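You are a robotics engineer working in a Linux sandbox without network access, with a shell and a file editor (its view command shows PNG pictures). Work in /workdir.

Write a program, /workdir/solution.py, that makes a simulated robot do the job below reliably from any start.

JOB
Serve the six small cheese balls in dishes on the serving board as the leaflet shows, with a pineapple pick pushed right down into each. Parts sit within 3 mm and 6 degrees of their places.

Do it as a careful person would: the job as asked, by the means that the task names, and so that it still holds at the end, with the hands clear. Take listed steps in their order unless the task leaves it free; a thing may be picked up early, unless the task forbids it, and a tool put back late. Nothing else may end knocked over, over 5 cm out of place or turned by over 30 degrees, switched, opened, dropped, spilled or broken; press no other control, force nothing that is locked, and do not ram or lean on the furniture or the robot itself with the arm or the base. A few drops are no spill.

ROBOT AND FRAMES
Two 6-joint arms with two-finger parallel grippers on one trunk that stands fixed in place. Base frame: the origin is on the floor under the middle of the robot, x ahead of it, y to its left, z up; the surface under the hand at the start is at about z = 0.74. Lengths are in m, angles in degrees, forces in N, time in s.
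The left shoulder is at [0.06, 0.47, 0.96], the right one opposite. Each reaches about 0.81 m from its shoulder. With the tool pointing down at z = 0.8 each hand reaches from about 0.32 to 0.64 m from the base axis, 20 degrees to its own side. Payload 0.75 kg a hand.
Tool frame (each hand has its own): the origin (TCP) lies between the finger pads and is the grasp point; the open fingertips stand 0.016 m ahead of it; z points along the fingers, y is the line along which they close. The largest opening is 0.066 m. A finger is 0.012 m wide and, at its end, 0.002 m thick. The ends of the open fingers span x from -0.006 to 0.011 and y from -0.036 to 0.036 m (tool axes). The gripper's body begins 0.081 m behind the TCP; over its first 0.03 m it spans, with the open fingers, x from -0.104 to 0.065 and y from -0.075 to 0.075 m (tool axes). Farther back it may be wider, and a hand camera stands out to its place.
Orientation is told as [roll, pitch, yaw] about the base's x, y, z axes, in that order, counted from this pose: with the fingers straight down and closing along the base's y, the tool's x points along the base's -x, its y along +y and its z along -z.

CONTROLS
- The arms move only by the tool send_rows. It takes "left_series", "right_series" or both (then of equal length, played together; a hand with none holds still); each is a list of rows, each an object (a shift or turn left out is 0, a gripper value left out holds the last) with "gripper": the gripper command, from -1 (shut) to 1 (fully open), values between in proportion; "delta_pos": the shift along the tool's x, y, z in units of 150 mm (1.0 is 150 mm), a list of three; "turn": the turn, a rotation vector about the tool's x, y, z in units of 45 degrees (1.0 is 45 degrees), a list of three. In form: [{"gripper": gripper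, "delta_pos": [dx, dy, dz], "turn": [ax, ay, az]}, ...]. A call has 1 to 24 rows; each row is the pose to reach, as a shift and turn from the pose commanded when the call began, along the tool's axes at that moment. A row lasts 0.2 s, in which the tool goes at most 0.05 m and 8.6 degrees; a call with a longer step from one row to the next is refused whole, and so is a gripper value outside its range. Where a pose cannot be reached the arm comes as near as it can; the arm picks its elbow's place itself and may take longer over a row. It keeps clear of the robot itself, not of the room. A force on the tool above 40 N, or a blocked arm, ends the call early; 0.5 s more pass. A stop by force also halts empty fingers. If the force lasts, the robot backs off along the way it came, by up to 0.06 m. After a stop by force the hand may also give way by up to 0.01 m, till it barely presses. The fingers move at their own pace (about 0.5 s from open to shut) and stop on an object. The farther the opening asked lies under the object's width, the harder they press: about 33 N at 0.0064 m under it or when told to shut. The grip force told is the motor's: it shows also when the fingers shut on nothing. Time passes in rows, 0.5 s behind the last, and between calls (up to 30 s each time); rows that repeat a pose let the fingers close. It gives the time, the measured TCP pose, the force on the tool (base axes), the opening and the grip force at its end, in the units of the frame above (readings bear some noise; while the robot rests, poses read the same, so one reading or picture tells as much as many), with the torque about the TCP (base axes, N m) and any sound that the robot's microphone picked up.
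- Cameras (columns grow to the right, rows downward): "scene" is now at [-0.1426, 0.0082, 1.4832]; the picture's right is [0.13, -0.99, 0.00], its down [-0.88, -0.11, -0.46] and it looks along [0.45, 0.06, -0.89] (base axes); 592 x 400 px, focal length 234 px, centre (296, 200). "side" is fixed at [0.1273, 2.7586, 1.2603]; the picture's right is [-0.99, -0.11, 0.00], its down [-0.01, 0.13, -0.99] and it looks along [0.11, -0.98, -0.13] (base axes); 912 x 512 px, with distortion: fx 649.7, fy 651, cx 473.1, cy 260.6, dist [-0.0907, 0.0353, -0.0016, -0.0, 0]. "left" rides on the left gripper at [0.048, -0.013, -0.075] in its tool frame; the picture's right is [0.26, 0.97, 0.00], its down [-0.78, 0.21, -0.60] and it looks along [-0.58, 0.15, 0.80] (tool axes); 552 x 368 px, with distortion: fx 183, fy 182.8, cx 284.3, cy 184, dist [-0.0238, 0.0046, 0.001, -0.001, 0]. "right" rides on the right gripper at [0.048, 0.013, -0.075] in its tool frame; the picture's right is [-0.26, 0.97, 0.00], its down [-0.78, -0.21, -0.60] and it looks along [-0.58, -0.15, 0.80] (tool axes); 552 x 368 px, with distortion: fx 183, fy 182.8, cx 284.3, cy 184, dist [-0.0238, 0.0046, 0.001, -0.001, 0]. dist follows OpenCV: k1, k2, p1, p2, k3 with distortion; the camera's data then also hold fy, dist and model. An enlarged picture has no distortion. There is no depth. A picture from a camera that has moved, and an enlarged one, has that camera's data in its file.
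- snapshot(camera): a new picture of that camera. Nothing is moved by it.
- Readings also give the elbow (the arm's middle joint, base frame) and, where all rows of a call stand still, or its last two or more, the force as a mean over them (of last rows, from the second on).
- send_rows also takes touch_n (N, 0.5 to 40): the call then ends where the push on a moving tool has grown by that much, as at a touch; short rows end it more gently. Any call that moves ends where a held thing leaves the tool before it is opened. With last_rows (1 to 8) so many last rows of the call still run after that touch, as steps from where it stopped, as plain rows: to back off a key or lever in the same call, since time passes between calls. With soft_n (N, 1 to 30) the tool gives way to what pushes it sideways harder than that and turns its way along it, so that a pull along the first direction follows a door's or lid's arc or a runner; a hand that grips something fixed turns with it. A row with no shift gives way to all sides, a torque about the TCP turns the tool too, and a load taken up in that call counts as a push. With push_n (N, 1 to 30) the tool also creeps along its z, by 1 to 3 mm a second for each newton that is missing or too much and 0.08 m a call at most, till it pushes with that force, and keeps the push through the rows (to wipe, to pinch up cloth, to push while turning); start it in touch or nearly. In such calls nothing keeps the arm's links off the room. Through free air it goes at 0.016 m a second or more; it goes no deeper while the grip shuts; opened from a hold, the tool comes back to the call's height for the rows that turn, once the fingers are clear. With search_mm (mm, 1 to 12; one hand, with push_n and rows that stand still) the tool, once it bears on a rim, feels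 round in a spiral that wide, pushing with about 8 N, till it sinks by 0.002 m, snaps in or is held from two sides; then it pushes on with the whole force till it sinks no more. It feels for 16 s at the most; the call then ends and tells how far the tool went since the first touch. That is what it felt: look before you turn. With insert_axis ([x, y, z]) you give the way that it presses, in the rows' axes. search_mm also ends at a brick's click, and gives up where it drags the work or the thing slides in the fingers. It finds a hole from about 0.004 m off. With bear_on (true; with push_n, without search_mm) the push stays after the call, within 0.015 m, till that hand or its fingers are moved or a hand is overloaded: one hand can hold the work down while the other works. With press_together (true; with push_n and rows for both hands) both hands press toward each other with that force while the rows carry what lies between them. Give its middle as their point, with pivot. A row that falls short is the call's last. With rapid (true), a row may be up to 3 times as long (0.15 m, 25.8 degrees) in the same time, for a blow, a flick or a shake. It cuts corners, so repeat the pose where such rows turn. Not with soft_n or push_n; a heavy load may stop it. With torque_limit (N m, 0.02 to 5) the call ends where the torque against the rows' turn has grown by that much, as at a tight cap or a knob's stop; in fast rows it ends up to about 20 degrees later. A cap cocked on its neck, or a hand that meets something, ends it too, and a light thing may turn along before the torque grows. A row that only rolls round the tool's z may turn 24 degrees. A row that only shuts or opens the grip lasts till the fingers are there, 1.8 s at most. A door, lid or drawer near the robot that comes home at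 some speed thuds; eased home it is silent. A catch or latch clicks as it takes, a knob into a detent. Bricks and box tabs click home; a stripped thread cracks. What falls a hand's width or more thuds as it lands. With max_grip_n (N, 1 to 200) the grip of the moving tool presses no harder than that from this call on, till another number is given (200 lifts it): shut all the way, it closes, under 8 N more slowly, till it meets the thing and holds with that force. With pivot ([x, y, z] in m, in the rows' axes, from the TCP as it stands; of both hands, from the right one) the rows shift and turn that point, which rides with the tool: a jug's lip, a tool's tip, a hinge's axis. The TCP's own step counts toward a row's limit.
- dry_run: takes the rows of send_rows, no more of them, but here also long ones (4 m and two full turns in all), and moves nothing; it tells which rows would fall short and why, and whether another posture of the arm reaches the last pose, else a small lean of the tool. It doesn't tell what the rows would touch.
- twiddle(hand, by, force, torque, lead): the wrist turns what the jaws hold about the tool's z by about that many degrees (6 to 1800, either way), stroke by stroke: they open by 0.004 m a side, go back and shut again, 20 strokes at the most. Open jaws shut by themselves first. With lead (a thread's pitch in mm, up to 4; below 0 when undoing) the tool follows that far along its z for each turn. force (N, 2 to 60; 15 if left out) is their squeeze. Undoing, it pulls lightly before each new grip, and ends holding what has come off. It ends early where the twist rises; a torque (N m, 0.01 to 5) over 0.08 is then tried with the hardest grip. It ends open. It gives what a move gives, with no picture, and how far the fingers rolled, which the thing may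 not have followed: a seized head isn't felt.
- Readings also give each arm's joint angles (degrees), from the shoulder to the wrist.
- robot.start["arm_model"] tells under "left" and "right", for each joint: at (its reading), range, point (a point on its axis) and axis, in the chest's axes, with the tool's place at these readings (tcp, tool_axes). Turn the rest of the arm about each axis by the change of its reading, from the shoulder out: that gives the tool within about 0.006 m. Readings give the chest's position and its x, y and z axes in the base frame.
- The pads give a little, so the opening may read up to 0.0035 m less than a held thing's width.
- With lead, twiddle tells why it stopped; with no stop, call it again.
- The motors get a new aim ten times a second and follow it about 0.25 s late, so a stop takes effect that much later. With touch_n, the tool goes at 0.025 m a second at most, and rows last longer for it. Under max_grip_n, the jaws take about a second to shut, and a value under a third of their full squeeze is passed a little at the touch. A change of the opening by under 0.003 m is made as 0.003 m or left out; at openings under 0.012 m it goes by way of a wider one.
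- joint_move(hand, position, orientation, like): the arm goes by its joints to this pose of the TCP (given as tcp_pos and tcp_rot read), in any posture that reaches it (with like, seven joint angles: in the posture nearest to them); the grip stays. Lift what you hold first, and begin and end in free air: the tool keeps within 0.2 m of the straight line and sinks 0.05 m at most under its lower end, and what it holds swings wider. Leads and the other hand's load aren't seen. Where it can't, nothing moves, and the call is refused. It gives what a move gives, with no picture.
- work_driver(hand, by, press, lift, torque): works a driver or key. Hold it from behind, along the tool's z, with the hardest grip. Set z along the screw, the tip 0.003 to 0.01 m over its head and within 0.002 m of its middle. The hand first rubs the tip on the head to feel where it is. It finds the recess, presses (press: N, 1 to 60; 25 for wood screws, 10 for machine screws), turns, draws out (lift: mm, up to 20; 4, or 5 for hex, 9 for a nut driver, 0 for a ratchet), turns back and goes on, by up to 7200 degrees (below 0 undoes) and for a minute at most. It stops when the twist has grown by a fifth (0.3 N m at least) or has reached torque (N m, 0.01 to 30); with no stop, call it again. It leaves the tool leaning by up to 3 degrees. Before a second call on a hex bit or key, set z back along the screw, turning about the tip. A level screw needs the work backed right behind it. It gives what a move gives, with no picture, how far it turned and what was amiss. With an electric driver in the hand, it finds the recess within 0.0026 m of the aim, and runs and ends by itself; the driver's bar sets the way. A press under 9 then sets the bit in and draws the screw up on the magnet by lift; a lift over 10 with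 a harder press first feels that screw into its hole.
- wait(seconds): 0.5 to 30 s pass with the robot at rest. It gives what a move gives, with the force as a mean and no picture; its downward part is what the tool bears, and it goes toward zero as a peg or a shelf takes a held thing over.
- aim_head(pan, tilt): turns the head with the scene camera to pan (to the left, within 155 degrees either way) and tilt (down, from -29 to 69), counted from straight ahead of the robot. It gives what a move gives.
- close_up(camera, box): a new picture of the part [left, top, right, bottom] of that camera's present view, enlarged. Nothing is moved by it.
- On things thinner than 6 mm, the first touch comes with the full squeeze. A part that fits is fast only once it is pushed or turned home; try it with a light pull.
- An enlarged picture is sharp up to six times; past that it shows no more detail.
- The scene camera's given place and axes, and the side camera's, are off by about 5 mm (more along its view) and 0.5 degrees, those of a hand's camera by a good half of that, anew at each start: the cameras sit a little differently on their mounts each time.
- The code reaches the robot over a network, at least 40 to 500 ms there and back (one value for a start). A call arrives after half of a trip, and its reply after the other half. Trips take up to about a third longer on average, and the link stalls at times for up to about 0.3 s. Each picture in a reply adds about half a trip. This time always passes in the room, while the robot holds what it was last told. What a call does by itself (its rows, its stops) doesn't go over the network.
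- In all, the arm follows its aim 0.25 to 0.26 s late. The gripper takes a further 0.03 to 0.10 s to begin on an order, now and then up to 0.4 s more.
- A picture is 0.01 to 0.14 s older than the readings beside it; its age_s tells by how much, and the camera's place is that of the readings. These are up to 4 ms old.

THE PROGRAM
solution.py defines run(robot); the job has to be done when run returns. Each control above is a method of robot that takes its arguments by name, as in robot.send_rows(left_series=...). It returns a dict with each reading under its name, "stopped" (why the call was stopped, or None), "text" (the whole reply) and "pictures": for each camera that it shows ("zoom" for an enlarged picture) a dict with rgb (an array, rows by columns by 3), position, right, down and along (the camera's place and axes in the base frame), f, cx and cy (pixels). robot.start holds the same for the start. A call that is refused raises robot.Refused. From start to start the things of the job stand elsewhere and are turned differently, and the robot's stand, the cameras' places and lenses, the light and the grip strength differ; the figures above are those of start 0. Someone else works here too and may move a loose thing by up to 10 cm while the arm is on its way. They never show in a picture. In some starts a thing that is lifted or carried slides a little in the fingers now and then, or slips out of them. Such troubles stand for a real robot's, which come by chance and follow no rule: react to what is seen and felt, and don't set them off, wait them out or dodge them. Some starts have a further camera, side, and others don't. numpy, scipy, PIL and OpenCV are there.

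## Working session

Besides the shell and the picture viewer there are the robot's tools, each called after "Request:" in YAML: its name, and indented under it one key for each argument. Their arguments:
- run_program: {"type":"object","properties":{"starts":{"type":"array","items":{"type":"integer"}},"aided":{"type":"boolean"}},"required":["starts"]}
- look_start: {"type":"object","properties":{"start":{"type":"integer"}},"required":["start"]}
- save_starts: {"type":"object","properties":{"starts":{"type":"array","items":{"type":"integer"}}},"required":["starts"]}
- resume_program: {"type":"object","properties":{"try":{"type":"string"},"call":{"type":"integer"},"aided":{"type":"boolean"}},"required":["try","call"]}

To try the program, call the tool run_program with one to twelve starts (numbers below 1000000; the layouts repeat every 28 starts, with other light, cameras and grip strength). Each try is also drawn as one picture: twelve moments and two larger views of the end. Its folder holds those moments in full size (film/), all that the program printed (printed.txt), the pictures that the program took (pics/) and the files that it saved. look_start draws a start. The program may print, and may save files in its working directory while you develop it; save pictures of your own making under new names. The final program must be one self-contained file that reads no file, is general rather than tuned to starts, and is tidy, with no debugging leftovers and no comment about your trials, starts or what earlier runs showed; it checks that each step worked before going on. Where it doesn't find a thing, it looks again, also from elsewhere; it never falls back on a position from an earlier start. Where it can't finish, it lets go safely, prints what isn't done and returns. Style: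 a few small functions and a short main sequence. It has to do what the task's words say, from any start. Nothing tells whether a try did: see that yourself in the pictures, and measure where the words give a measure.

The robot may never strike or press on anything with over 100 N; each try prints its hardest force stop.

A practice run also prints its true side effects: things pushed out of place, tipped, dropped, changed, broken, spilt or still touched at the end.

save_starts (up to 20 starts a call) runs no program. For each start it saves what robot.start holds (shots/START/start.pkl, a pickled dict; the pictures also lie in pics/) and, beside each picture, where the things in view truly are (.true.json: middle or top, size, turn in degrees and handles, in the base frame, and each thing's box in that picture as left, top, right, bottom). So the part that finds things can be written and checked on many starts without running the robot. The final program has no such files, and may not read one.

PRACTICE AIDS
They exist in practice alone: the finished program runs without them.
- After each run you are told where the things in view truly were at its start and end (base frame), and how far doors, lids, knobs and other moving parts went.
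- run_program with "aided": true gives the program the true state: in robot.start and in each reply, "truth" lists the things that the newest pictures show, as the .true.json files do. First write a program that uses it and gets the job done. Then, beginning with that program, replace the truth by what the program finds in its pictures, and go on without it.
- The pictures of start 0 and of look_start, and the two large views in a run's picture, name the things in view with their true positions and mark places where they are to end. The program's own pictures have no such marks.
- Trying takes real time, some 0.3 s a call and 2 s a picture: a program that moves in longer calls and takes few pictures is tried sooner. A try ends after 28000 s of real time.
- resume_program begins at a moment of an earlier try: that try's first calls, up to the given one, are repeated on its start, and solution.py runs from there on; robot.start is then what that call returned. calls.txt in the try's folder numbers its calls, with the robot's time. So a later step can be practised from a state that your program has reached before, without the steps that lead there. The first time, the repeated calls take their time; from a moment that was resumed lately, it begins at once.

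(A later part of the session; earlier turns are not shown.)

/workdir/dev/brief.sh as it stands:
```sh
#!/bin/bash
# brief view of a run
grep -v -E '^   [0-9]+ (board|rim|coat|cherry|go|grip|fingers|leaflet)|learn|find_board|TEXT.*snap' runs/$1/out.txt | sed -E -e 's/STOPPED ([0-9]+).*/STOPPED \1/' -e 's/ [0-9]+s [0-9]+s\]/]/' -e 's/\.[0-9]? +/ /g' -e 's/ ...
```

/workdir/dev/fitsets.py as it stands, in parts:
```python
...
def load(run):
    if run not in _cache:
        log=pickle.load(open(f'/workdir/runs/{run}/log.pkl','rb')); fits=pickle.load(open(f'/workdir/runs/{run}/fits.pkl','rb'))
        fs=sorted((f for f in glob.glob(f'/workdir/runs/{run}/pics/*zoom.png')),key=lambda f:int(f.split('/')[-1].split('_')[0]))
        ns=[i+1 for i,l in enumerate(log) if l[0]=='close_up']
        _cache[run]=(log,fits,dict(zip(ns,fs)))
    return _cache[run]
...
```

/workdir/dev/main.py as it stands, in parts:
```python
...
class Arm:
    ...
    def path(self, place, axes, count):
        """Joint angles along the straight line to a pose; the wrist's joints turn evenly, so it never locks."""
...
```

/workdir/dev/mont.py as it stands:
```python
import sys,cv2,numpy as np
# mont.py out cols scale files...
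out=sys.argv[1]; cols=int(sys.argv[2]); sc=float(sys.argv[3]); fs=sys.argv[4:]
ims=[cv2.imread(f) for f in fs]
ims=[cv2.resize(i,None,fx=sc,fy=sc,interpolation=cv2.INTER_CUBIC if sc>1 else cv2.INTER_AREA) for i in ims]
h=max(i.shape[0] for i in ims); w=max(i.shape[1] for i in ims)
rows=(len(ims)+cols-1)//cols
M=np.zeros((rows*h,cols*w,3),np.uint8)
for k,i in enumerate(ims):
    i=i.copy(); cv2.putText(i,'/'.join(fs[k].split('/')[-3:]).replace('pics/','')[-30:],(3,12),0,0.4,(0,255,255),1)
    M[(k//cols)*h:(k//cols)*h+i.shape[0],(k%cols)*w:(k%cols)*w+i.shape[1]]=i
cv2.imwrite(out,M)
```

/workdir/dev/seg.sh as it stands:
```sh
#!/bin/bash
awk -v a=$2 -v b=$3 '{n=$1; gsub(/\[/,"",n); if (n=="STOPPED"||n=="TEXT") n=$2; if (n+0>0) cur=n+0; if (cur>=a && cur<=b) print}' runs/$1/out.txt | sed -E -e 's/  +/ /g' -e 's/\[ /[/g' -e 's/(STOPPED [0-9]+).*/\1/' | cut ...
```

Request:
run_program:
  starts: [19,7,20,13,26,9]
  aided: true

```text
start 19: the program ran to its end; ended at 2554 s after 1112 calls; force stops 0; side effects: none; picture: runs/020_start19/film.png
truly, at the start (base frame, m): serving board middle [0.356, 0.037, 0.749], turned 6.0 degrees; tasting dish middle [0.264, 0.316, 0.749], turned 173.0 degrees; pecan cheese ball middle [0.324, -0.269, 0.762], turned -100.0 degrees; tasting dish middle [0.224, 0.186, 0.749], turned 110.0 degrees; chive cheese ball middle [0.395, -0.282, 0.762], turned -100.0 degrees; tasting dish middle [0.351, 0.349, 0.749], turned -52.0 degrees; paprika cheese ball middle [0.312, -0.336, 0.762], turned -100.0 degrees; tasting dish middle [0.412, 0.192, 0.749], turned 169.0 degrees; paprika cheese ball middle [0.3, -0.403, 0.762], turned -100.0 degrees; tasting dish middle [0.492, 0.399, 0.749], turned -76.0 degrees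; pecan cheese ball middle [0.371, -0.416, 0.762], turned -100.0 degrees; tasting dish middle [0.499, 0.219, 0.749], turned -1.0 degrees; chive cheese ball middle [0.383, -0.349, 0.762], turned -100.0 degrees; pineapple pick middle [0.491, -0.177, 0.775], turned -80.0 degrees; pineapple pick middle [0.498, -0.221, 0.775], turned -80.0 degrees; pineapple pick middle [0.506, -0.266, 0.775], turned -80.0 degrees
truly, at the end (base frame, m): serving board middle [0.353, 0.037, 0.749], turned 6.0 degrees; tasting dish middle [0.328, -0.005, 0.76], turned -151.0 degrees; pecan cheese ball middle [0.25, -0.011, 0.775], turned -118.0 degrees; tasting dish middle [0.405, 0.004, 0.76], turned -142.0 degrees; chive cheese ball middle [0.398, 0.081, 0.775], turned -124.0 degrees; tasting dish middle [0.398, 0.081, 0.76], turned -133.0 degrees; paprika cheese ball middle [0.244, 0.063, 0.775], turned -30.0 degrees; tasting dish middle [0.243, 0.063, 0.76], turned 30.0 degrees; paprika cheese ball middle [0.406, 0.005, 0.775], turned -136.0 degrees; tasting dish middle [0.32, 0.07, 0.76], turned 180.0 degrees; pecan cheese ball middle [0.321, 0.069, 0.775], turned -113.0 degrees; tasting dish middle [0.251, -0.013, 0.76], turned -51.0 degrees; chive cheese ball middle [0.331, -0.004, 0.775], turned -98.0 degrees; pineapple pick middle [0.296, -0.024, 0.767], turned 24.0 degrees; pineapple pick middle [0.406, 0.005, 0.805], turned 7.0 degrees; pineapple pick middle [0.244, 0.063, 0.805], turned -83.0 degrees

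start 7: the program ran to its end; ended at 1074 s after 510 calls; force stops 0; side effects: bites paprika1 is still touched; picture: runs/020_start7/film.png
truly, at the start (base frame, m): serving board middle [0.38, -0.03, 0.749], turned -90.0 degrees; tasting dish middle [0.271, 0.287, 0.749], turned 164.0 degrees; pecan cheese ball middle [0.282, -0.273, 0.762], turned -113.0 degrees; tasting dish middle [0.225, 0.182, 0.749], turned -64.0 degrees; chive cheese ball middle [0.348, -0.302, 0.762], turned -113.0 degrees; tasting dish middle [0.447, 0.257, 0.749], turned 54.0 degrees; paprika cheese ball middle [0.255, -0.336, 0.762], turned -113.0 degrees; tasting dish middle [0.316, 0.181, 0.749], turned -139.0 degrees; paprika cheese ball middle [0.228, -0.398, 0.762], turned -113.0 degrees; tasting dish middle [0.446, 0.362, 0.749], turned 150.0 degrees; pecan cheese ball middle [0.294, -0.427, 0.762], turned -113.0 degrees; tasting dish middle [0.527, 0.136, 0.749], turned -133.0 degrees; chive cheese ball middle [0.321, -0.364, 0.762], turned -113.0 degrees; pineapple pick middle [0.5, -0.234, 0.775], turned -104.0 degrees; pineapple pick middle [0.489, -0.278, 0.775], turned -104.0 degrees; pineapple pick middle [0.479, -0.322, 0.775], turned -104.0 degrees
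truly, at the end (base frame, m): serving board middle [0.38, -0.03, 0.749], turned -90.0 degrees; tasting dish middle [0.417, 0.001, 0.76], turned -157.0 degrees; pecan cheese ball middle [0.342, 0.078, 0.775], turned -144.0 degrees; tasting dish middle [0.34, -0.072, 0.765], turned -16.0 degrees; chive cheese ball middle [0.341, -0.001, 0.775], turned -27.0 degrees; tasting dish middle [0.417, -0.079, 0.76], turned 65.0 degrees; paprika cheese ball middle [0.417, 0.078, 0.775], turned -160.0 degrees; tasting dish middle [0.34, -0.001, 0.76], turned -110.0 degrees; paprika cheese ball middle [0.183, -0.158, 0.759], turned -90.0 degrees; tasting dish middle [0.417, 0.079, 0.76], turned 159.0 degrees; pecan cheese ball middle [0.418, 0.0, 0.775], turned -140.0 degrees; tasting dish middle [0.342, 0.077, 0.76], turned 172.0 degrees; chive cheese ball middle [0.415, -0.078, 0.775], turned -141.0 degrees; pineapple pick middle [0.5, -0.234, 0.775], turned -104.0 degrees; pineapple pick middle [0.489, -0.278, 0.775], turned -104.0 degrees; pineapple pick middle [0.479, -0.322, 0.775], turned -104.0 degrees

start 20: the program ran to its end; ended at 2000 s after 855 calls; force stops 0; side effects: none; picture: runs/020_start20/film.png
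truly, at the start (base frame, m): serving board middle [0.486, 0.053, 0.749], turned 133.0 degrees; tasting dish middle [0.366, 0.434, 0.749], turned 146.0 degrees; pecan cheese ball middle [0.367, -0.214, 0.762], turned -92.0 degrees; tasting dish middle [0.375, 0.338, 0.749], turned 171.0 degrees; chive cheese ball middle [0.439, -0.217, 0.762], turned -92.0 degrees; tasting dish middle [0.58, 0.393, 0.749], turned 163.0 degrees; paprika cheese ball middle [0.364, -0.282, 0.762], turned -92.0 degrees; tasting dish middle [0.5, 0.295, 0.749], turned -90.0 degrees; paprika cheese ball middle [0.361, -0.35, 0.762], turned -92.0 degrees; tasting dish middle [0.779, 0.367, 0.749], turned 112.0 degrees; pecan cheese ball middle [0.433, -0.353, 0.762], turned -92.0 degrees; tasting dish middle [0.598, 0.306, 0.749], turned 78.0 degrees; chive cheese ball middle [0.436, -0.285, 0.762], turned -92.0 degrees; pineapple pick middle [0.605, -0.219, 0.775], turned -109.0 degrees; pineapple pick middle [0.591, -0.262, 0.775], turned -109.0 degrees; pineapple pick middle [0.576, -0.304, 0.775], turned -109.0 degrees
truly, at the end (base frame, m): serving board middle [0.486, 0.053, 0.749], turned 133.0 degrees; tasting dish middle [0.478, 0.006, 0.76], turned 157.0 degrees; pecan cheese ball middle [0.588, 0.001, 0.775], turned -44.0 degrees; tasting dish middle [0.534, 0.058, 0.76], turned -167.0 degrees; chive cheese ball middle [0.533, 0.059, 0.775], turned -33.0 degrees; tasting dish middle [0.532, -0.052, 0.76], turned 110.0 degrees; paprika cheese ball middle [0.478, 0.114, 0.775], turned -59.0 degrees; tasting dish middle [0.424, 0.062, 0.76], turned -109.0 degrees; paprika cheese ball middle [0.533, -0.051, 0.775], turned -21.0 degrees; tasting dish middle [0.479, 0.114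, 0.76], turned 121.0 degrees; pecan cheese ball middle [0.478, 0.004, 0.775], turned -23.0 degrees; tasting dish middle [0.589, 0.002, 0.76], turned 75.0 degrees; chive cheese ball middle [0.424, 0.061, 0.775], turned -25.0 degrees; pineapple pick middle [0.424, 0.061, 0.805], turned -47.0 degrees; pineapple pick middle [0.478, 0.004, 0.805], turned -46.0 degrees; pineapple pick middle [0.478, 0.114, 0.805], turned -46.0 degrees

start 13: the program ran to its end; ended at 1858 s after 859 calls; force stops 0; side effects: none; picture: runs/020_start13/film.png
truly, at the start (base frame, m): serving board middle [0.528, 0.038, 0.749], turned -26.0 degrees; tasting dish middle [0.501, 0.329, 0.749], turned 118.0 degrees; pecan cheese ball middle [0.453, -0.197, 0.762], turned -118.0 degrees; tasting dish middle [0.401, 0.274, 0.749], turned -90.0 degrees; chive cheese ball middle [0.517, -0.23, 0.762], turned -118.0 degrees; tasting dish middle [0.553, 0.424, 0.749], turned -89.0 degrees; paprika cheese ball middle [0.421, -0.257, 0.762], turned -118.0 degrees; tasting dish middle [0.584, 0.237, 0.749], turned -177.0 degrees; paprika cheese ball middle [0.389, -0.317, 0.762], turned -118.0 degrees; tasting dish middle [0.608, 0.323, 0.749], turned -92.0 degrees; pecan cheese ball middle [0.453, -0.35, 0.762], turned -118.0 degrees; tasting dish middle [0.719, 0.323, 0.749], turned 9.0 degrees; chive cheese ball middle [0.485, -0.29, 0.762], turned -118.0 degrees; pineapple pick middle [0.635, -0.188, 0.775], turned -89.0 degrees; pineapple pick middle [0.636, -0.233, 0.775], turned -89.0 degrees; pineapple pick middle [0.636, -0.278, 0.775], turned -89.0 degrees
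truly, at the end (base frame, m): serving board middle [0.528, 0.038, 0.749], turned -26.0 degrees; tasting dish middle [0.484, 0.017, 0.76], turned 119.0 degrees; pecan cheese ball middle [0.416, 0.05, 0.775], turned -98.0 degrees; tasting dish middle [0.519, 0.086, 0.76], turned -141.0 degrees; chive cheese ball middle [0.588, 0.052, 0.775], turned -110.0 degrees; tasting dish middle [0.449, 0.12, 0.76], turned -137.0 degrees; paprika cheese ball middle [0.449, 0.12, 0.775], turned -132.0 degrees; tasting dish middle [0.589, 0.051, 0.76], turned 149.0 degrees; paprika cheese ball middle [0.556, -0.019, 0.775], turned -148.0 degrees; tasting dish middle [0.414, 0.05, 0.76], turned -129.0 degrees; pecan cheese ball middle [0.518, 0.086, 0.775], turned -119.0 degrees; tasting dish middle [0.555, -0.019, 0.76], turned -27.0 degrees; chive cheese ball middle [0.484, 0.017, 0.775], turned -120.0 degrees; pineapple pick middle [0.416, 0.05, 0.805], turned -26.0 degrees; pineapple pick middle [0.518, 0.086, 0.805], turned -26.0 degrees; pineapple pick middle [0.449, 0.12, 0.805], turned -27.0 degrees

start 26: the program ran to its end; ended at 1488 s after 787 calls; force stops 0; side effects: none; picture: runs/020_start26/film.png
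truly, at the start (base frame, m): serving board middle [0.346, 0.022, 0.749], turned -179.0 degrees; tasting dish middle [0.239, 0.406, 0.749], turned 114.0 degrees; pecan cheese ball middle [0.249, -0.284, 0.762], turned -67.0 degrees; tasting dish middle [0.218, 0.18, 0.749], turned 145.0 degrees; chive cheese ball middle [0.315, -0.255, 0.762], turned -67.0 degrees; tasting dish middle [0.342, 0.392, 0.749], turned -43.0 degrees; paprika cheese ball middle [0.276, -0.346, 0.762], turned -67.0 degrees; tasting dish middle [0.326, 0.231, 0.749], turned -56.0 degrees; paprika cheese ball middle [0.302, -0.409, 0.762], turned -67.0 degrees; tasting dish middle [0.493, 0.386, 0.749], turned -51.0 degrees; pecan cheese ball middle [0.368, -0.381, 0.762], turned -67.0 degrees; tasting dish middle [0.461, 0.206, 0.749], turned -126.0 degrees; chive cheese ball middle [0.342, -0.318, 0.762], turned -67.0 degrees; pineapple pick middle [0.489, -0.107, 0.775], turned -93.0 degrees; pineapple pick middle [0.487, -0.152, 0.775], turned -93.0 degrees; pineapple pick middle [0.484, -0.197, 0.775], turned -93.0 degrees
truly, at the end (base frame, m): serving board middle [0.346, 0.021, 0.749], turned -179.0 degrees; tasting dish middle [0.375, -0.017, 0.76], turned 142.0 degrees; pecan cheese ball middle [0.377, -0.017, 0.775], turned -19.0 degrees; tasting dish middle [0.455, -0.015, 0.76], turned -145.0 degrees; chive cheese ball middle [0.3, -0.015, 0.775], turned -75.0 degrees; tasting dish middle [0.453, 0.061, 0.76], turned 24.0 degrees; paprika cheese ball middle [0.456, -0.015, 0.775], turned -110.0 degrees; tasting dish middle [0.375, 0.059, 0.76], turned -120.0 degrees; paprika cheese ball middle [0.299, 0.059, 0.775], turned -81.0 degrees; tasting dish middle [0.299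, -0.017, 0.76], turned -85.0 degrees; pecan cheese ball middle [0.454, 0.061, 0.775], turned 19.0 degrees; tasting dish middle [0.299, 0.057, 0.76], turned 147.0 degrees; chive cheese ball middle [0.374, 0.059, 0.775], turned 7.0 degrees; pineapple pick middle [0.3, -0.015, 0.805], turned -88.0 degrees; pineapple pick middle [0.299, 0.059, 0.805], turned -89.0 degrees; pineapple pick middle [0.377, -0.017, 0.805], turned 1.0 degrees

start 9: the program ran to its end; ended at 1311 s after 725 calls; force stops 0; side effects: none; picture: runs/020_start9/film.png
truly, at the start (base frame, m): serving board middle [0.376, 0.029, 0.749], turned -101.0 degrees; tasting dish middle [0.266, 0.461, 0.749], turned 127.0 degrees; pecan cheese ball middle [0.272, -0.249, 0.762], turned -65.0 degrees; tasting dish middle [0.307, 0.308, 0.749], turned 60.0 degrees; chive cheese ball middle [0.338, -0.219, 0.762], turned -65.0 degrees; tasting dish middle [0.369, 0.4, 0.749], turned 28.0 degrees; paprika cheese ball middle [0.301, -0.311, 0.762], turned -65.0 degrees; tasting dish middle [0.415, 0.257, 0.749], turned -9.0 degrees; paprika cheese ball middle [0.329, -0.373, 0.762], turned -65.0 degrees; tasting dish middle [0.499, 0.384, 0.749], turned -38.0 degrees; pecan cheese ball middle [0.395, -0.342, 0.762], turned -65.0 degrees; tasting dish middle [0.722, 0.293, 0.749], turned 145.0 degrees; chive cheese ball middle [0.366, -0.281, 0.762], turned -65.0 degrees; pineapple pick middle [0.604, -0.161, 0.775], turned -93.0 degrees; pineapple pick middle [0.602, -0.206, 0.775], turned -93.0 degrees; pineapple pick middle [0.6, -0.251, 0.775], turned -93.0 degrees
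truly, at the end (base frame, m): serving board middle [0.375, 0.029, 0.749], turned -101.0 degrees; tasting dish middle [0.402, -0.024, 0.76], turned 167.0 degrees; pecan cheese ball middle [0.417, 0.052, 0.775], turned -104.0 degrees; tasting dish middle [0.417, 0.052, 0.76], turned 105.0 degrees; chive cheese ball middle [0.343, 0.066, 0.775], turned -4.0 degrees; tasting dish middle [0.432, 0.128, 0.76], turned 48.0 degrees; paprika cheese ball middle [0.328, -0.009, 0.775], turned -97.0 degrees; tasting dish middle [0.343, 0.066, 0.76], turned -12.0 degrees; paprika cheese ball middle [0.433, 0.127, 0.775], turned 26.0 degrees; tasting dish middle [0.358, 0.142, 0.76], turned -65.0 degrees; pecan cheese ball middle [0.359, 0.141, 0.775], turned 20.0 degrees; tasting dish middle [0.329, -0.01, 0.76], turned 78.0 degrees; chive cheese ball middle [0.401, -0.025, 0.775], turned -4.0 degrees; pineapple pick middle [0.343, 0.066, 0.805], turned -11.0 degrees; pineapple pick middle [0.401, -0.025, 0.805], turned -12.0 degrees; pineapple pick middle [0.328, -0.009, 0.805], turned -11.0 degrees
```

```bash
cd /workdir; for s in 19 7; do echo "=== $s"; bash dev/brief.sh 020_start$s | cut -c1-170; done
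```

```text
=== 19
* [49] survey dish(406,205,758,0) dish(493,232,758,0) dish(259,328,758,0) dish(346,362,758,0) dish(487,412,758,0) dish(219,197,758,0)
[49] left dish [406 205 758 ] lean 35 seat 1 goal 1 [70] m 0.04
[70] left dish [493 232 758 ] lean 35 seat 0 goal 0 [93] m 0.19
[93] left dish [487 412 758 ] lean 20 seat 3 goal 3 [114] m 0.10
[114] left dish [346 362 758 ] lean 20 seat 5 goal 5 [136] m 0.14
[136] left dish [259 328 758 ] lean 20 seat 2 goal 2 [159] m 0.39
[159] left dish [219 197 758 ] lean 45 seat 4 goal 4 [180] m 0.36
* [187] survey papri(294,-386,761,0) papri(306,-320,761,0) pecan(319,-254,761,0) chive(376,-333,761,0) chive(389,-266,761,0) pecan(362,-398,761,0)
[187] right pecan ball [ 319 -254 761 ] lean 30 seat 0 goal 0 [222] m 0.77
[222] left pecan ball [246 3 774.] lean 30 seat 0 goal 0 [245] m 0.23
[245] right pecan ball [ 362 -398 761 ] lean 20 seat 3 goal 3 [273] m 0.48
[273] right chive ball [ 389 -266 761 ] lean 25 seat 5 goal 5 [302] m 0.75
[302] right chive ball [ 376 -333 761 ] lean 20 seat 2 goal 2 [327] m 0.21
[327] left chive ball [393 93 774 ] lean 20 seat 5 goal 5 [349] m 0.59
[349] right paprika ball [ 306 -320 761 ] lean 25 seat 1 goal 1 [380] m 0.44
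[380] right paprika ball [ 294 -386 761 ] lean 20 seat 4 goal 4 [405] m 0.51
* [412] survey pick(484,-162,768,3) pick(492,-206,768,3) pick(506,-294,768,-3) pick(520,-381,768,-2) pick(513,-337,768,1) pick(499,-250,768,2)
[412] right pick [ 499 -250 768 ] lean 20 seat 3 goal 1[437] left pick [315 85 798 ] lean 20 seat 1 goal 1 [479] m 0.48
[479] right pick [ 492 -206 768 ] lean 20 seat 0 goal 0
* pick: the pick misses the hole
* [515] survey pick(506,-294,768,0) pick(484,-162,768,3) pick(520,-381,768,0) pick(513,-338,768,4)
[515] right pick [-0 -0 -1.2] lean 20 seat 4 goal 5[532] right pick [ 484 -162 768 ] lean 20 seat 0 goal 0
* pick: a part does not show on its seat
* [584] survey pick(401,17,798,6) pick(506,-294,768,-2) pick(520,-381,768,2) pick(513,-338,768,4)
[584] right pick [ 513 -338 768 ] lean 35 seat 5 goal 5 [622] m 0.19
[622] right pick [ 506 -294 768 ] lean 20 seat 0 goal 0
* pick: the pick misses the hole
* [651] survey pick(400,17,798,6) pick(520,-381,768,-3) pick(289,-6,768,-32)
[651] right pick [-1 -0 -3.5] lean 20 seat 0 goal 0
* pick: the hand does not get there
* [679] survey pick(400,17,798,6) pick(520,-381,768,-3)
[679] right pick [ 520 -381 768 ] lean 20 seat 0 goal 0
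* pick: a part does not show on its seat
* [723] survey pecan(474,65,761,0) pecan(245,0,774,6)
* pecan ball: no pecan ball is found that a hand can bring to its seat
* [726] survey pecan(245,0,774,6)
[726] left pecan ball [245 0 774 ] lean 30 seat 0 goal 0 [750] m 1.32
[750] right pecan ball [245 0 774 ] lean 35 seat 0 goal 0 [786] m 1.18
[786] left pecan ball [245 0 774 ] lean 35 seat 0 goal 0 [818] m 0.95
* [826] survey pick(400,17,798,6)
[826] left pick [400 17 798 ] lean 20 seat 4 goal 4 [844] m 0.47
* pick: no pick is found
* pick: no pick is found
* pick: no pick is found
* pick: no pick is found
* pick: no pick is found
* pick: no pick is found
* pick: no pick is found
* pick: no pick is found
* Not done: pick on 3 seats, and what follows.
* END calls 1112 sim 2554 real 3248
=== 7
* [52] survey dish(262,279,758,0) dish(309,175,758,0) dish(437,250,758,0) dish(435,354,758,0) dish(518,130,758,0) dish(217,174,758,0)
[52] left dish [518 130 758 ] lean 20 seat 0 goal 0 [72] m 0.17
[72] left dish [437 250 758 ] lean 25 seat 5 goal 5 [94] m 0.06
[94] left dish [435 354 758 ] lean 20 seat 1 goal 1 [113] m 0.08
[113] left dish [309 175 758 ] lean 20 seat 2 goal 2 [134] m 1.87
[134] left dish [263 279 758 ] lean 20 seat 3 goal 3 [156] m 0.06
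[156] left dish [217 174 758 ] lean 45 seat 4 goal 4 [178] m 1.06
[178] left dish [335 -3 769 ] lean 20 seat 2 goal 2 [201] m 0.49
[201] left dish [335 -81 769 ] lean 20 seat 4 goal 4 [227] m 0.70
* [234] survey papri(251,-340,761,0) pecan(278,-277,761,0) papri(225,-403,761,0) pecan(291,-431,761,0) chive(343,-305,761,0) chive(317,-368,761,0)
[234] right pecan ball [ 278 -277 761 ] lean 25 seat 0 goal 0 [262] m 0.75
[262] right pecan ball [ 291 -431 761 ] lean 20 seat 3 goal 3 [286] m 0.47
[286] right pecan ball [335 74 774 ] lean 20 seat 0 goal 0 [303] m 0.39
[303] right chive ball [ 344 -305 761 ] lean 20 seat 2 goal 2 [341] m 0.36
[341] right chive ball [ 317 -368 761 ] lean 20 seat 5 goal 5 [374] m 0.55
[374] right paprika ball [ 251 -340 761 ] lean 35 seat 1 goal 1 [397] m 0.26
[397] right paprika ball [ 225 -403 761 ] lean -15 seat 4 goal 4
*    STOPPED 413
* paprika ball: stopped in row 18 (right hand): the held thing left the tool; the commanded pose is now the measured one
* [428] survey pecan(328,660,761,0) papri(184,-167,761,0) pecan(423,566,761,0)
* paprika ball: no paprika ball is found that a hand can bring to its seat
* [441] survey pecan(327,658,761,0) papri(183,-166,761,0)
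* paprika ball: no paprika ball is found that a hand can bring to its seat
* [454] survey pecan(328,659,761,0) papri(177,-162,761,0)
* paprika ball: no paprika ball is found that a hand can bring to its seat
* [467] survey pecan(425,572,761,0) pecan(328,660,761,0) papri(184,-167,761,0)
* paprika ball: no paprika ball is found that a hand can bring to its seat
* [480] survey papri(184,-168,761,0) pecan(367,-168,761,0)
* paprika ball: no paprika ball is found that a hand can bring to its seat
* [493] survey pecan(327,659,761,0) papri(184,-168,761,0) pecan(367,-168,761,0)
* paprika ball: no paprika ball is found that a hand can bring to its seat
* [506] survey pecan(425,572,761,0) pecan(371,-176,761,0) pecan(328,660,761,0) papri(177,-162,761,0)
* paprika ball: no paprika ball is found that a hand can bring to its seat
* Not done: paprika ball on 1 seats, and what follows.
* END calls 510 sim 1074 real 1466
```

```bash
cd /workdir; for s in 20 13 26 9; do echo "=== $s"; bash dev/brief.sh 020_start$s | grep -E "^\*|m (0\.[7-9]|[1-9])" | grep -v survey | cut -c1-170; done
```

```text
=== 20
*    STOPPED 187
* dish: stopped in row 7 (left hand): the held thing left the tool; the commanded pose is now the measured one
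[289] right pecan ball [ 363 -216 761 ] lean 40 seat 0 goal 0 [324] m 0.89
[424] right chive ball [ 431 -286 761 ] lean 25 seat 5 goal 5 [452] m 0.94
* All six are served.
* END calls 855 sim 1999 real 2392
=== 13
[390] right paprika ball [ 387 -317 761 ] lean 30 seat 4 goal 4 [415] m 0.77
[415] right paprika ball [558 -20 774 ] lean 30 seat 4 goal 4 [433] m 0.74
[440] right pick [ 636 -416 768 ] lean 25 seat 0 goal 5[465] right pick [418 50 798 ] lean 30 seat 4 goal 4 [500] m 0.76
[500] right pick [ 635 -372 768 ] lean 25 seat 0 goal 5[522] right pick [557 -19 798 ] lean 35 seat 4 goal 4 [549] m 0.86
[549] right pick [557 -19 798 ] lean 35 seat 4 goal 4 [567] m 0.76
[567] left pick [418 50 798 ] lean 30 seat 5 goal 5 [608] m 1.08
[608] right pick [ 636 -327 768 ] lean 25 seat 0 goal 1[637] left pick [593 47 798 ] lean 30 seat 5 goal 5 [656] m 0.79
[656] left pick [417 49 798 ] lean 20 seat 2 goal 2 [681] m 0.76
* All six are served.
* END calls 859 sim 1858 real 2322
=== 26
*    STOPPED 123
* dish: stopped in row 14 (left hand): the held thing left the tool; the commanded pose is now the measured one
[203] right pecan ball [ 362 -383 761 ] lean 30 seat 0 goal 0 [238] m 0.77
[238] right pecan ball [ 244 -285 761 ] lean 0 seat 3 goal 3 [263] m 0.91
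[283] left pecan ball [374 -19 774 ] lean 20 seat 3 goal 3 [303] m 0.75
[332] right chive ball [ 336 -321 761 ] lean 25 seat 2 goal 2 [362] m 1.05
*    STOPPED 403
* paprika ball: stopped in row 7 (right hand): the held thing left the tool; the commanded pose is now the measured one
*    STOPPED 423
* paprika ball: stopped in row 7 (right hand): the held thing left the tool; the commanded pose is now the measured one
[650] right pick [ 480 -201 768 ] lean 20 seat 3 goal 3 [685] m 1.23
* All six are served.
* END calls 787 sim 1487 real 1929
=== 9
[195] right pecan ball [ 391 -349 761 ] lean 30 seat 0 goal 0 [219] m 0.92
[373] right paprika ball [ 296 -317 761 ] lean 20 seat 4 goal 4 [403] m 0.84
[431] right pick [ 595 -303 768 ] lean 35 seat 0 goal 0 [470] m 1.63
[666] right pick [ 601 -168 768 ] lean 25 seat 2 goal 2 [703] m 1.26
* All six are served.
* END calls 725 sim 1311 real 1768
```

```bash
cd /workdir; cat > dev/slip.py <<'E'
import pickle,numpy as np,sys,glob
for run in sys.argv[1:]:
  L=pickle.load(open(f'/workdir/runs/{run}/log.pkl','rb'))
  for n0,(name,k,r) in enumerate(L,1):
    if 'left the tool' not in (r.get('stopped') or ''): continue
    side='left' if 'left_series' in k else 'right'; print('-----',run,n0,side)
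    g=max(n for n in range(1,n0) if 'max_grip_n' in L[n-1][1]); p0=np.array(L[g-1][2][side+'_tcp_pos'])
    for n in range(max(g,n0-5),n0+3):
        name,k,r=L[n-1]; p=r.get(side+'_tcp_pos')
        if p is None: continue
        T=sorted([t for t in r.get('truth',[]) if 'board' not in t['name']],key=lambda t:np.linalg.norm(np.array(t['centre'])-p))
        print(n,{a[:5]:(len(b) if 'series' in a else b) for a,b in k.items() if a not in('like','orientation','position')},p,r.get(side+'_tcp_rot'),r.get(side+'_grip_width'),r.get(side+'_grip_force'),(r.get('stopped') or '')[8:18],r.get('heard') or '',[(t['name'][:9],t['centre'],t['tilt']) for t in T[:1]])
E
python3 dev/slip.py 020_start7 020_start20 020_start26
```

```text
----- 020_start7 413 right
410 {'right': 1, 'max_g': 4} [0.2327, -0.3948, 0.7743] [1.5, 15.0, -8.0] 0.0361 2.6   [('paprika c', [0.228, -0.398, 0.762], 0)]
411 {'right': 7} [0.2309, -0.3924, 0.7989] [2.0, 15.3, -7.7] 0.0361 2.7   [('paprika c', [0.227, -0.397, 0.787], 0)]
412 {'right': 9} [0.2296, -0.39, 0.8415] [2.8, 15.7, -6.8] 0.0361 2.8   [('paprika c', [0.226, -0.396, 0.829], 0)]
413 {'right': 24} [0.3259, -0.1142, 0.8445] [4.3, 17.0, 44.1] 0.0182 0.1 in row 18   [('tasting d', [0.34, -0.072, 0.765], 17)]
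414 {'right': 1} [0.3255, -0.114, 0.8445] [4.4, 17.1, 44.2] 0.0251 0.1   [('tasting d', [0.34, -0.072, 0.765], 17)]
415 {'right': 9} [0.3242, -0.1154, 0.8891] [4.6, 17.5, 44.8] 0.0251 0.0   [('tasting d', [0.34, -0.072, 0.765], 17)]
----- 020_start20 187 left
186 {'left_': 1, 'max_g': 8} [0.5034, 0.2984, 0.7629] [-2.1, -17.8, -32.5] 0.0545 7.3   [('tasting d', [0.5, 0.295, 0.749], 0)]
187 {'left_': 7} [0.5041, 0.2985, 0.7929] [-2.0, -17.9, -32.7] 0.0387 0.0 in row 7 (  [('tasting d', [0.5, 0.294, 0.749], 0)]
188 {'left_': 1} [0.504, 0.2977, 0.793] [-2.1, -18.0, -32.8] 0.0455 0.0   [('tasting d', [0.5, 0.294, 0.749], 0)]
189 {'left_': 9} [0.5028, 0.2967, 0.8361] [-2.0, -17.6, -32.8] 0.0455 0.1   [('tasting d', [0.5, 0.294, 0.749], 0)]
----- 020_start26 123 left
120 {'left_': 1, 'max_g': 8} [0.3406, 0.3911, 0.7633] [0.6, -18.9, -73.5] 0.0544 7.1   [('tasting d', [0.344, 0.391, 0.75], 1)]
121 {'left_': 7} [0.3413, 0.3906, 0.7901] [0.9, -18.9, -73.7] 0.0544 7.4   [('tasting d', [0.344, 0.39, 0.776], 1)]
122 {'left_': 7} [0.3405, 0.3911, 0.818] [1.0, -18.6, -73.6] 0.0544 6.9   [('tasting d', [0.343, 0.391, 0.804], 0)]
123 {'left_': 24} [0.4072, 0.1904, 0.8204] [-0.6, -15.3, -63.2] 0.031 0.0 in row 14   [('tasting d', [0.398, 0.274, 0.749], 0)]
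124 {'left_': 1} [0.4076, 0.1904, 0.8204] [-0.5, -15.3, -63.3] 0.0382 0.0   [('tasting d', [0.398, 0.274, 0.749], 0)]
125 {'left_': 9} [0.407, 0.1905, 0.8625] [-0.7, -15.1, -63.1] 0.0382 0.0   [('tasting d', [0.398, 0.274, 0.749], 0)]
----- 020_start26 403 right
402 {'right': 1, 'max_g': 4} [0.2739, -0.34, 0.7744] [1.0, -20.6, 94.5] 0.0356 2.7   [('paprika c', [0.275, -0.347, 0.762], 0)]
403 {'right': 7} [0.2726, -0.3431, 0.7984] [1.2, -19.9, 94.5] 0.0252 0.1 in row 7 (  [('paprika c', [0.273, -0.348, 0.762], 0)]
404 {'right': 1} [0.2734, -0.3424, 0.7986] [0.9, -20.1, 94.5] 0.032 0.0   [('paprika c', [0.273, -0.348, 0.762], 0)]
405 {'right': 9} [0.2713, -0.3468, 0.8408] [1.6, -19.0, 94.1] 0.032 0.0   [('paprika c', [0.273, -0.348, 0.762], 0)]
----- 020_start26 423 right
422 {'right': 1, 'max_g': 4} [0.3008, -0.4011, 0.7744] [1.6, -20.6, 78.3] 0.036 4.2   [('paprika c', [0.301, -0.408, 0.762], 0)]
423 {'right': 7} [0.2991, -0.4032, 0.7981] [1.9, -19.7, 78.3] 0.0198 0.1 in row 7 (  [('paprika c', [0.289, -0.408, 0.762], 0)]
424 {'right': 1} [0.2991, -0.4033, 0.7981] [1.9, -19.7, 78.4] 0.0266 0.1   [('paprika c', [0.289, -0.408, 0.762], 0)]
425 {'right': 9} [0.2964, -0.4052, 0.8405] [2.3, -18.6, 78.2] 0.0266 0.0   [('paprika c', [0.289, -0.408, 0.762], 0)]
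```

```bash
cd /workdir; bash dev/seg.sh 020_start19 479 535
```

```text
 479 rim q0.94 d[-0.7 0.6 -0.4] turn[-0.2 -0.2 -0. ] | true [245. 66. 769.] err [-8.4 12.6 -0.6] tilt 0 yaw 29.0
 479 coat+ q0.81 d[0.9 0.2 0. ] turn[0. 0. 0.] | true [246. 66. 773.] err [-8.5 12.8 0.4] tilt 0 yaw -31.0
 479 cherry+ q0.82 d[0.1 -0. 1.9] turn[-0. -0. 0.6] | true [246. 66. 797.5] err [-8.4 12.8 1.9] tilt 0 yaw -84.0
[479 955s 1247s] check misfit 0.48 [2, 3, 2, 2, 2, 2]
[479 955s 1247s] choose right pick [492.2 -206.4 768. ] lean 20 seat 0 goal 0
 488 grip 34.0 -> 34.2 at [492.5 -206.4 825.1] q [36. -51. 86. -19. 38. 45.]
 489 cherry q0.83 d[1.5 -3.2 1.6] turn[0. 0. 0.] | true [497. -222. 767.5] err [-3.3 12.4 2.1] tilt 0 yaw -80.0
 489 cherry+ q0.88 d[0.2 0. -0.1] turn[0.2 -0.5 6.1] | true [497. -222. 767.5] err [-3.1 12.5 2. ] tilt 0 yaw -80.0
 491 go x1 miss [0.2 0.1 0.5]
 492 grip 1.0 -> 17.2 at [494.9 -209.4 767.2] q [34. -45. 88. -19. 27. 39.]
 498 board q0.68 d[-0. -0.5 -0.1] turn[-0.1 -0. -0.1] | true [325.2 35.9 758. ] err [-6.3 12.3 -0.1] tilt 0 yaw 6.0
 500 cherry+ q0.49 d[-1.6 -0.2 -1. ] turn[-0.5 7.8 -0. ] | true [257. -8. 836.5] err [-9.5 11.7 -0. ] tilt 0 yaw 96.0
 502 cherry+ q0.41 d[0.2 0.1 0.2] turn[0. 2.9 -0. ] | true [256. -7. 840.5] err [-8.6 11.5 -1. ] tilt 8 yaw 96.0
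 502 rim q0.96 d[-0.1 1.1 -0.6] turn[-0. -0.5 -0. ] | true [253. -9. 769.] err [-7.7 12.2 -0.6] tilt 0 yaw -50.0
 502 coat+ q0.75 d[0.6 -0.3 0. ] turn[0. 0. 0.] | true [254. -9. 773.] err [-8.1 12. 0.4] tilt 0 yaw -46.0
 506 go x4 miss [-0.9 0.5 -0.1]
pick: the pick misses the hole
[513 1041s 1358s] find_board (array([321.1, 47.8, 758. ]), np.float64(5.8), 0.86)
[515 1041s 1371s] survey pick(506,-294,768,0) pick(484,-162,768,3) pick(520,-381,768,0) pick(513,-338,768,4)
[515 1041s 1371s] choose right pick [-0.9 -0. -1.2] lean 20 seat 4 goal 5
 518 board q0.71 d[-1.2 0.6 0. ] turn[-0. -0.1 -0.1] | true [325.2 35.9 758. ] err [-5.3 12.5 0. ] tilt 0 yaw 6.0
 520 cherry+ q0.56 d[0.4 -1.5 2.4] turn[-8.7 -0.1 -0. ] | true [408. 3. 836.5] err [-5.7 13.4 1.9] tilt 1 yaw 6.0
 520 rim q0.94 d[0.1 0.2 -0.3] turn[-0.1 0.2 0. ] | true [407. 5. 769.] err [-5.6 13.5 -0.1] tilt 0 yaw -143.0
 520 coat+ q0.86 d[1. 0.7 0. ] turn[0. 0. 0.] | true [408. 6. 773.] err [-5.7 13.2 0.9] tilt 0 yaw -136.0
 525 go x5 miss [0.5 0.7 4.3]
 TEXT 530 heard: snap
 530 go x4 miss [1.2 1.5 0.5]
 531 grip 34.0 -> 34.2 at [402.9 21. 795.7] q [51. -31. 54. 14. 51. -52.]
[532 1084s 1429s] choose right pick [484.1 -162.6 768. ] lean 20 seat 0 goal 0
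```

```bash
cd /workdir; bash dev/seg.sh 020_start26 395 426; bash dev/seg.sh 020_start7 404 414;  python3 dev/mont.py pics/m.png 2 1.3 runs/020_start19/fits/0500.jpg runs/020_start19/fits/0502.jpg runs/020_start19/fits/0520.jpg runs/020_start7/fits/0407.jpg
```

```text
 395 coat q0.95 d[2.2 -2.8 -0.4] turn[0. 0. 0.] | true [276. -346. 760.] err [-3.6 -5.3 0.6] tilt 0 yaw -67.0
 395 coat+ q0.95 d[-0. 0. 0.] turn[0.3 -0.2 0. ] | true [276. -346. 760.] err [-3.6 -5.3 0.6] tilt 0 yaw -67.0
 401 go x3 miss [0.5 -0.2 -0.1]
 402 grip 1.0 -> 35.6 at [272.4 -350.6 757.4] q [15. -67. 135. 50. 27. -125.]
 STOPPED 403
paprika ball: stopped in row 7 (right hand): the held thing left the tool; the commanded pose is now the measured one
 404 grip 32.2 -> 32.0 at [272.4 -351. 782.2] q [15. -73. 135. 41. 31. -116.]
[410 776s 982s] find_board (array([373.8, 17.9, 758. ]), np.float64(-179.3), 0.9)
[412 776s 989s] survey papri(267,-349,761,0) papri(296,-411,761,0) pecan(435,625,761,0)
[412 776s 989s] choose right paprika ball [296.3 -411.2 761. ] lean 20 seat 4 goal 4
 416 grip 48.0 -> 48.2 at [297.9 -410.3 819.2] q [1. -81. 133. 31. 39. -102.]
 417 coat q0.96 d[3.3 -3.9 -0.4] turn[0. 0. 0.] | true [302. -409. 760.] err [-2.4 -6.1 0.6] tilt 0 yaw -67.0
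 417 coat+ q0.95 d[-0. 0. -0.] turn[-0.1 -0.6 0. ] | true [302. -409. 760.] err [-2.4 -6.1 0.6] tilt 0 yaw -67.0
 421 go x3 miss [-0.4 -0.1 -0.4]
 422 grip 1.0 -> 36.0 at [298.5 -414.3 757.4] q [-0. -67. 135. 49. 28. -124.]
 STOPPED 423
paprika ball: stopped in row 7 (right hand): the held thing left the tool; the commanded pose is now the measured one
 424 grip 26.8 -> 26.6 at [297.7 -414.6 781.7] q [-0. -72. 135. 40. 32. -114.]
 409 go x3 miss [-2. -0.4 0.2]
 410 grip 1.0 -> 36.1 at [221.1 -402.2 758.1] q [16. -68. 135. 12. 37. 13.]
 STOPPED 413
paprika ball: stopped in row 18 (right hand): the held thing left the tool; the commanded pose is now the measured one
 414 grip 25.2 -> 25.1 at [318.8 -124.9 827.7] q [50. -42. 67. 6. 81. 5.][ WARN:0@0.015] global loadsave.cpp:275 findDecoder imread_('runs/020_start7/fits/0407.jpg'): can't open/read file: check file path/integrity
Traceback (most recent call last):
  File "/workdir/dev/mont.py", line 5, in <module>
    ims=[cv2.resize(i,None,fx=sc,fy=sc,interpolation=cv2.INTER_CUBIC if sc>1 else cv2.INTER_AREA) for i in ims]
         ~~~~~~~~~~^^^^^^^^^^^^^^^^^^^^^^^^^^^^^^^^^^^^^^^^^^^^^^^^^^^^^^^^^^^^^^^^^^^^^^^^^^^^^^
cv2.error: OpenCV(4.12.0) /io/opencv/modules/imgproc/src/resize.cpp:4208: error: (-215:Assertion failed) !ssize.empty() in function 'resize'
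```

```bash
cd /workdir; python3 dev/mont.py pics/m.png 2 1.3 runs/020_start19/fits/0500.jpg runs/020_start19/fits/0502.jpg runs/020_start19/fits/0520.jpg runs/020_start26/fits/0395.jpg; python3 - <<'E'
import pickle,numpy as np,sys
sys.path.insert(0,'dev'); import main as M
np.set_printoptions(suppress=True,precision=1,linewidth=170)
# held-ball position in the hand, from the load fits
for run in ['020_start%d'%s for s in (19,7,20,13,26,9)]:
    fits=pickle.load(open(f'runs/{run}/fits.pkl','rb')); out=[]
    for f in fits:
        if f[1]=='coat+' and len(f[6])==3 and abs(np.linalg.norm(f[6][1][:3])-0.0015)<1e-5:
            x,y,z=[r[:3]/np.linalg.norm(r[:3]) for r in f[6]]; d=f[-1][0]-f[4]
            out.append('%d:%.1f,%.1f q%.2f'%(f[0],d@x*1e3,d@z*1e3,f[-1][2]))
    print(run,' | '.join(out))
E
```

```text
020_start19 202:-1.2,-1.3 q0.54 | 266:-0.1,-1.4 q0.53 | 293:-1.2,-1.2 q0.47 | 320:-0.7,-1.1 q0.48 | 370:-0.7,-1.3 q0.78 | 397:-0.8,-0.4 q0.84
020_start7 250:-2.7,-0.4 q0.74 | 279:-1.8,-0.7 q0.64 | 321:-1.0,-0.7 q0.64 | 358:-1.7,1.1 q0.48 | 390:-2.8,-0.3 q0.82
020_start20 308:-1.3,0.8 q0.64 | 366:-1.4,-0.3 q0.64 | 390:-0.0,-0.8 q0.65 | 413:-0.6,-1.2 q0.58 | 444:-0.4,-1.1 q0.67 | 492:-0.7,-0.0 q0.85 | 516:-0.0,-0.7 q0.77 | 550:0.2,-0.1 q0.84
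020_start13 204:-0.7,-0.7 q0.62 | 246:-0.4,-1.1 q0.66 | 269:-0.8,-0.3 q0.70 | 296:-0.2,-1.3 q0.55 | 318:-0.5,-1.3 q0.64 | 342:-1.5,-0.4 q0.51 | 375:-1.4,-0.6 q0.69 | 406:-0.8,-0.2 q0.81
020_start26 220:-1.2,0.8 q0.77 | 255:-0.3,0.5 q0.72 | 322:1.3,-0.2 q0.59 | 349:-0.3,0.2 q0.67 | 448:1.2,-0.4 q0.81 | 480:0.8,0.0 q0.88
020_start9 210:-2.5,0.5 q0.74 | 237:1.0,-0.3 q0.69 | 289:-1.6,-0.5 q0.64 | 317:-1.0,-0.6 q0.65 | 342:-0.4,0.4 q0.81 | 366:1.3,-1.2 q0.89 | 392:1.7,-0.6 q0.82
```

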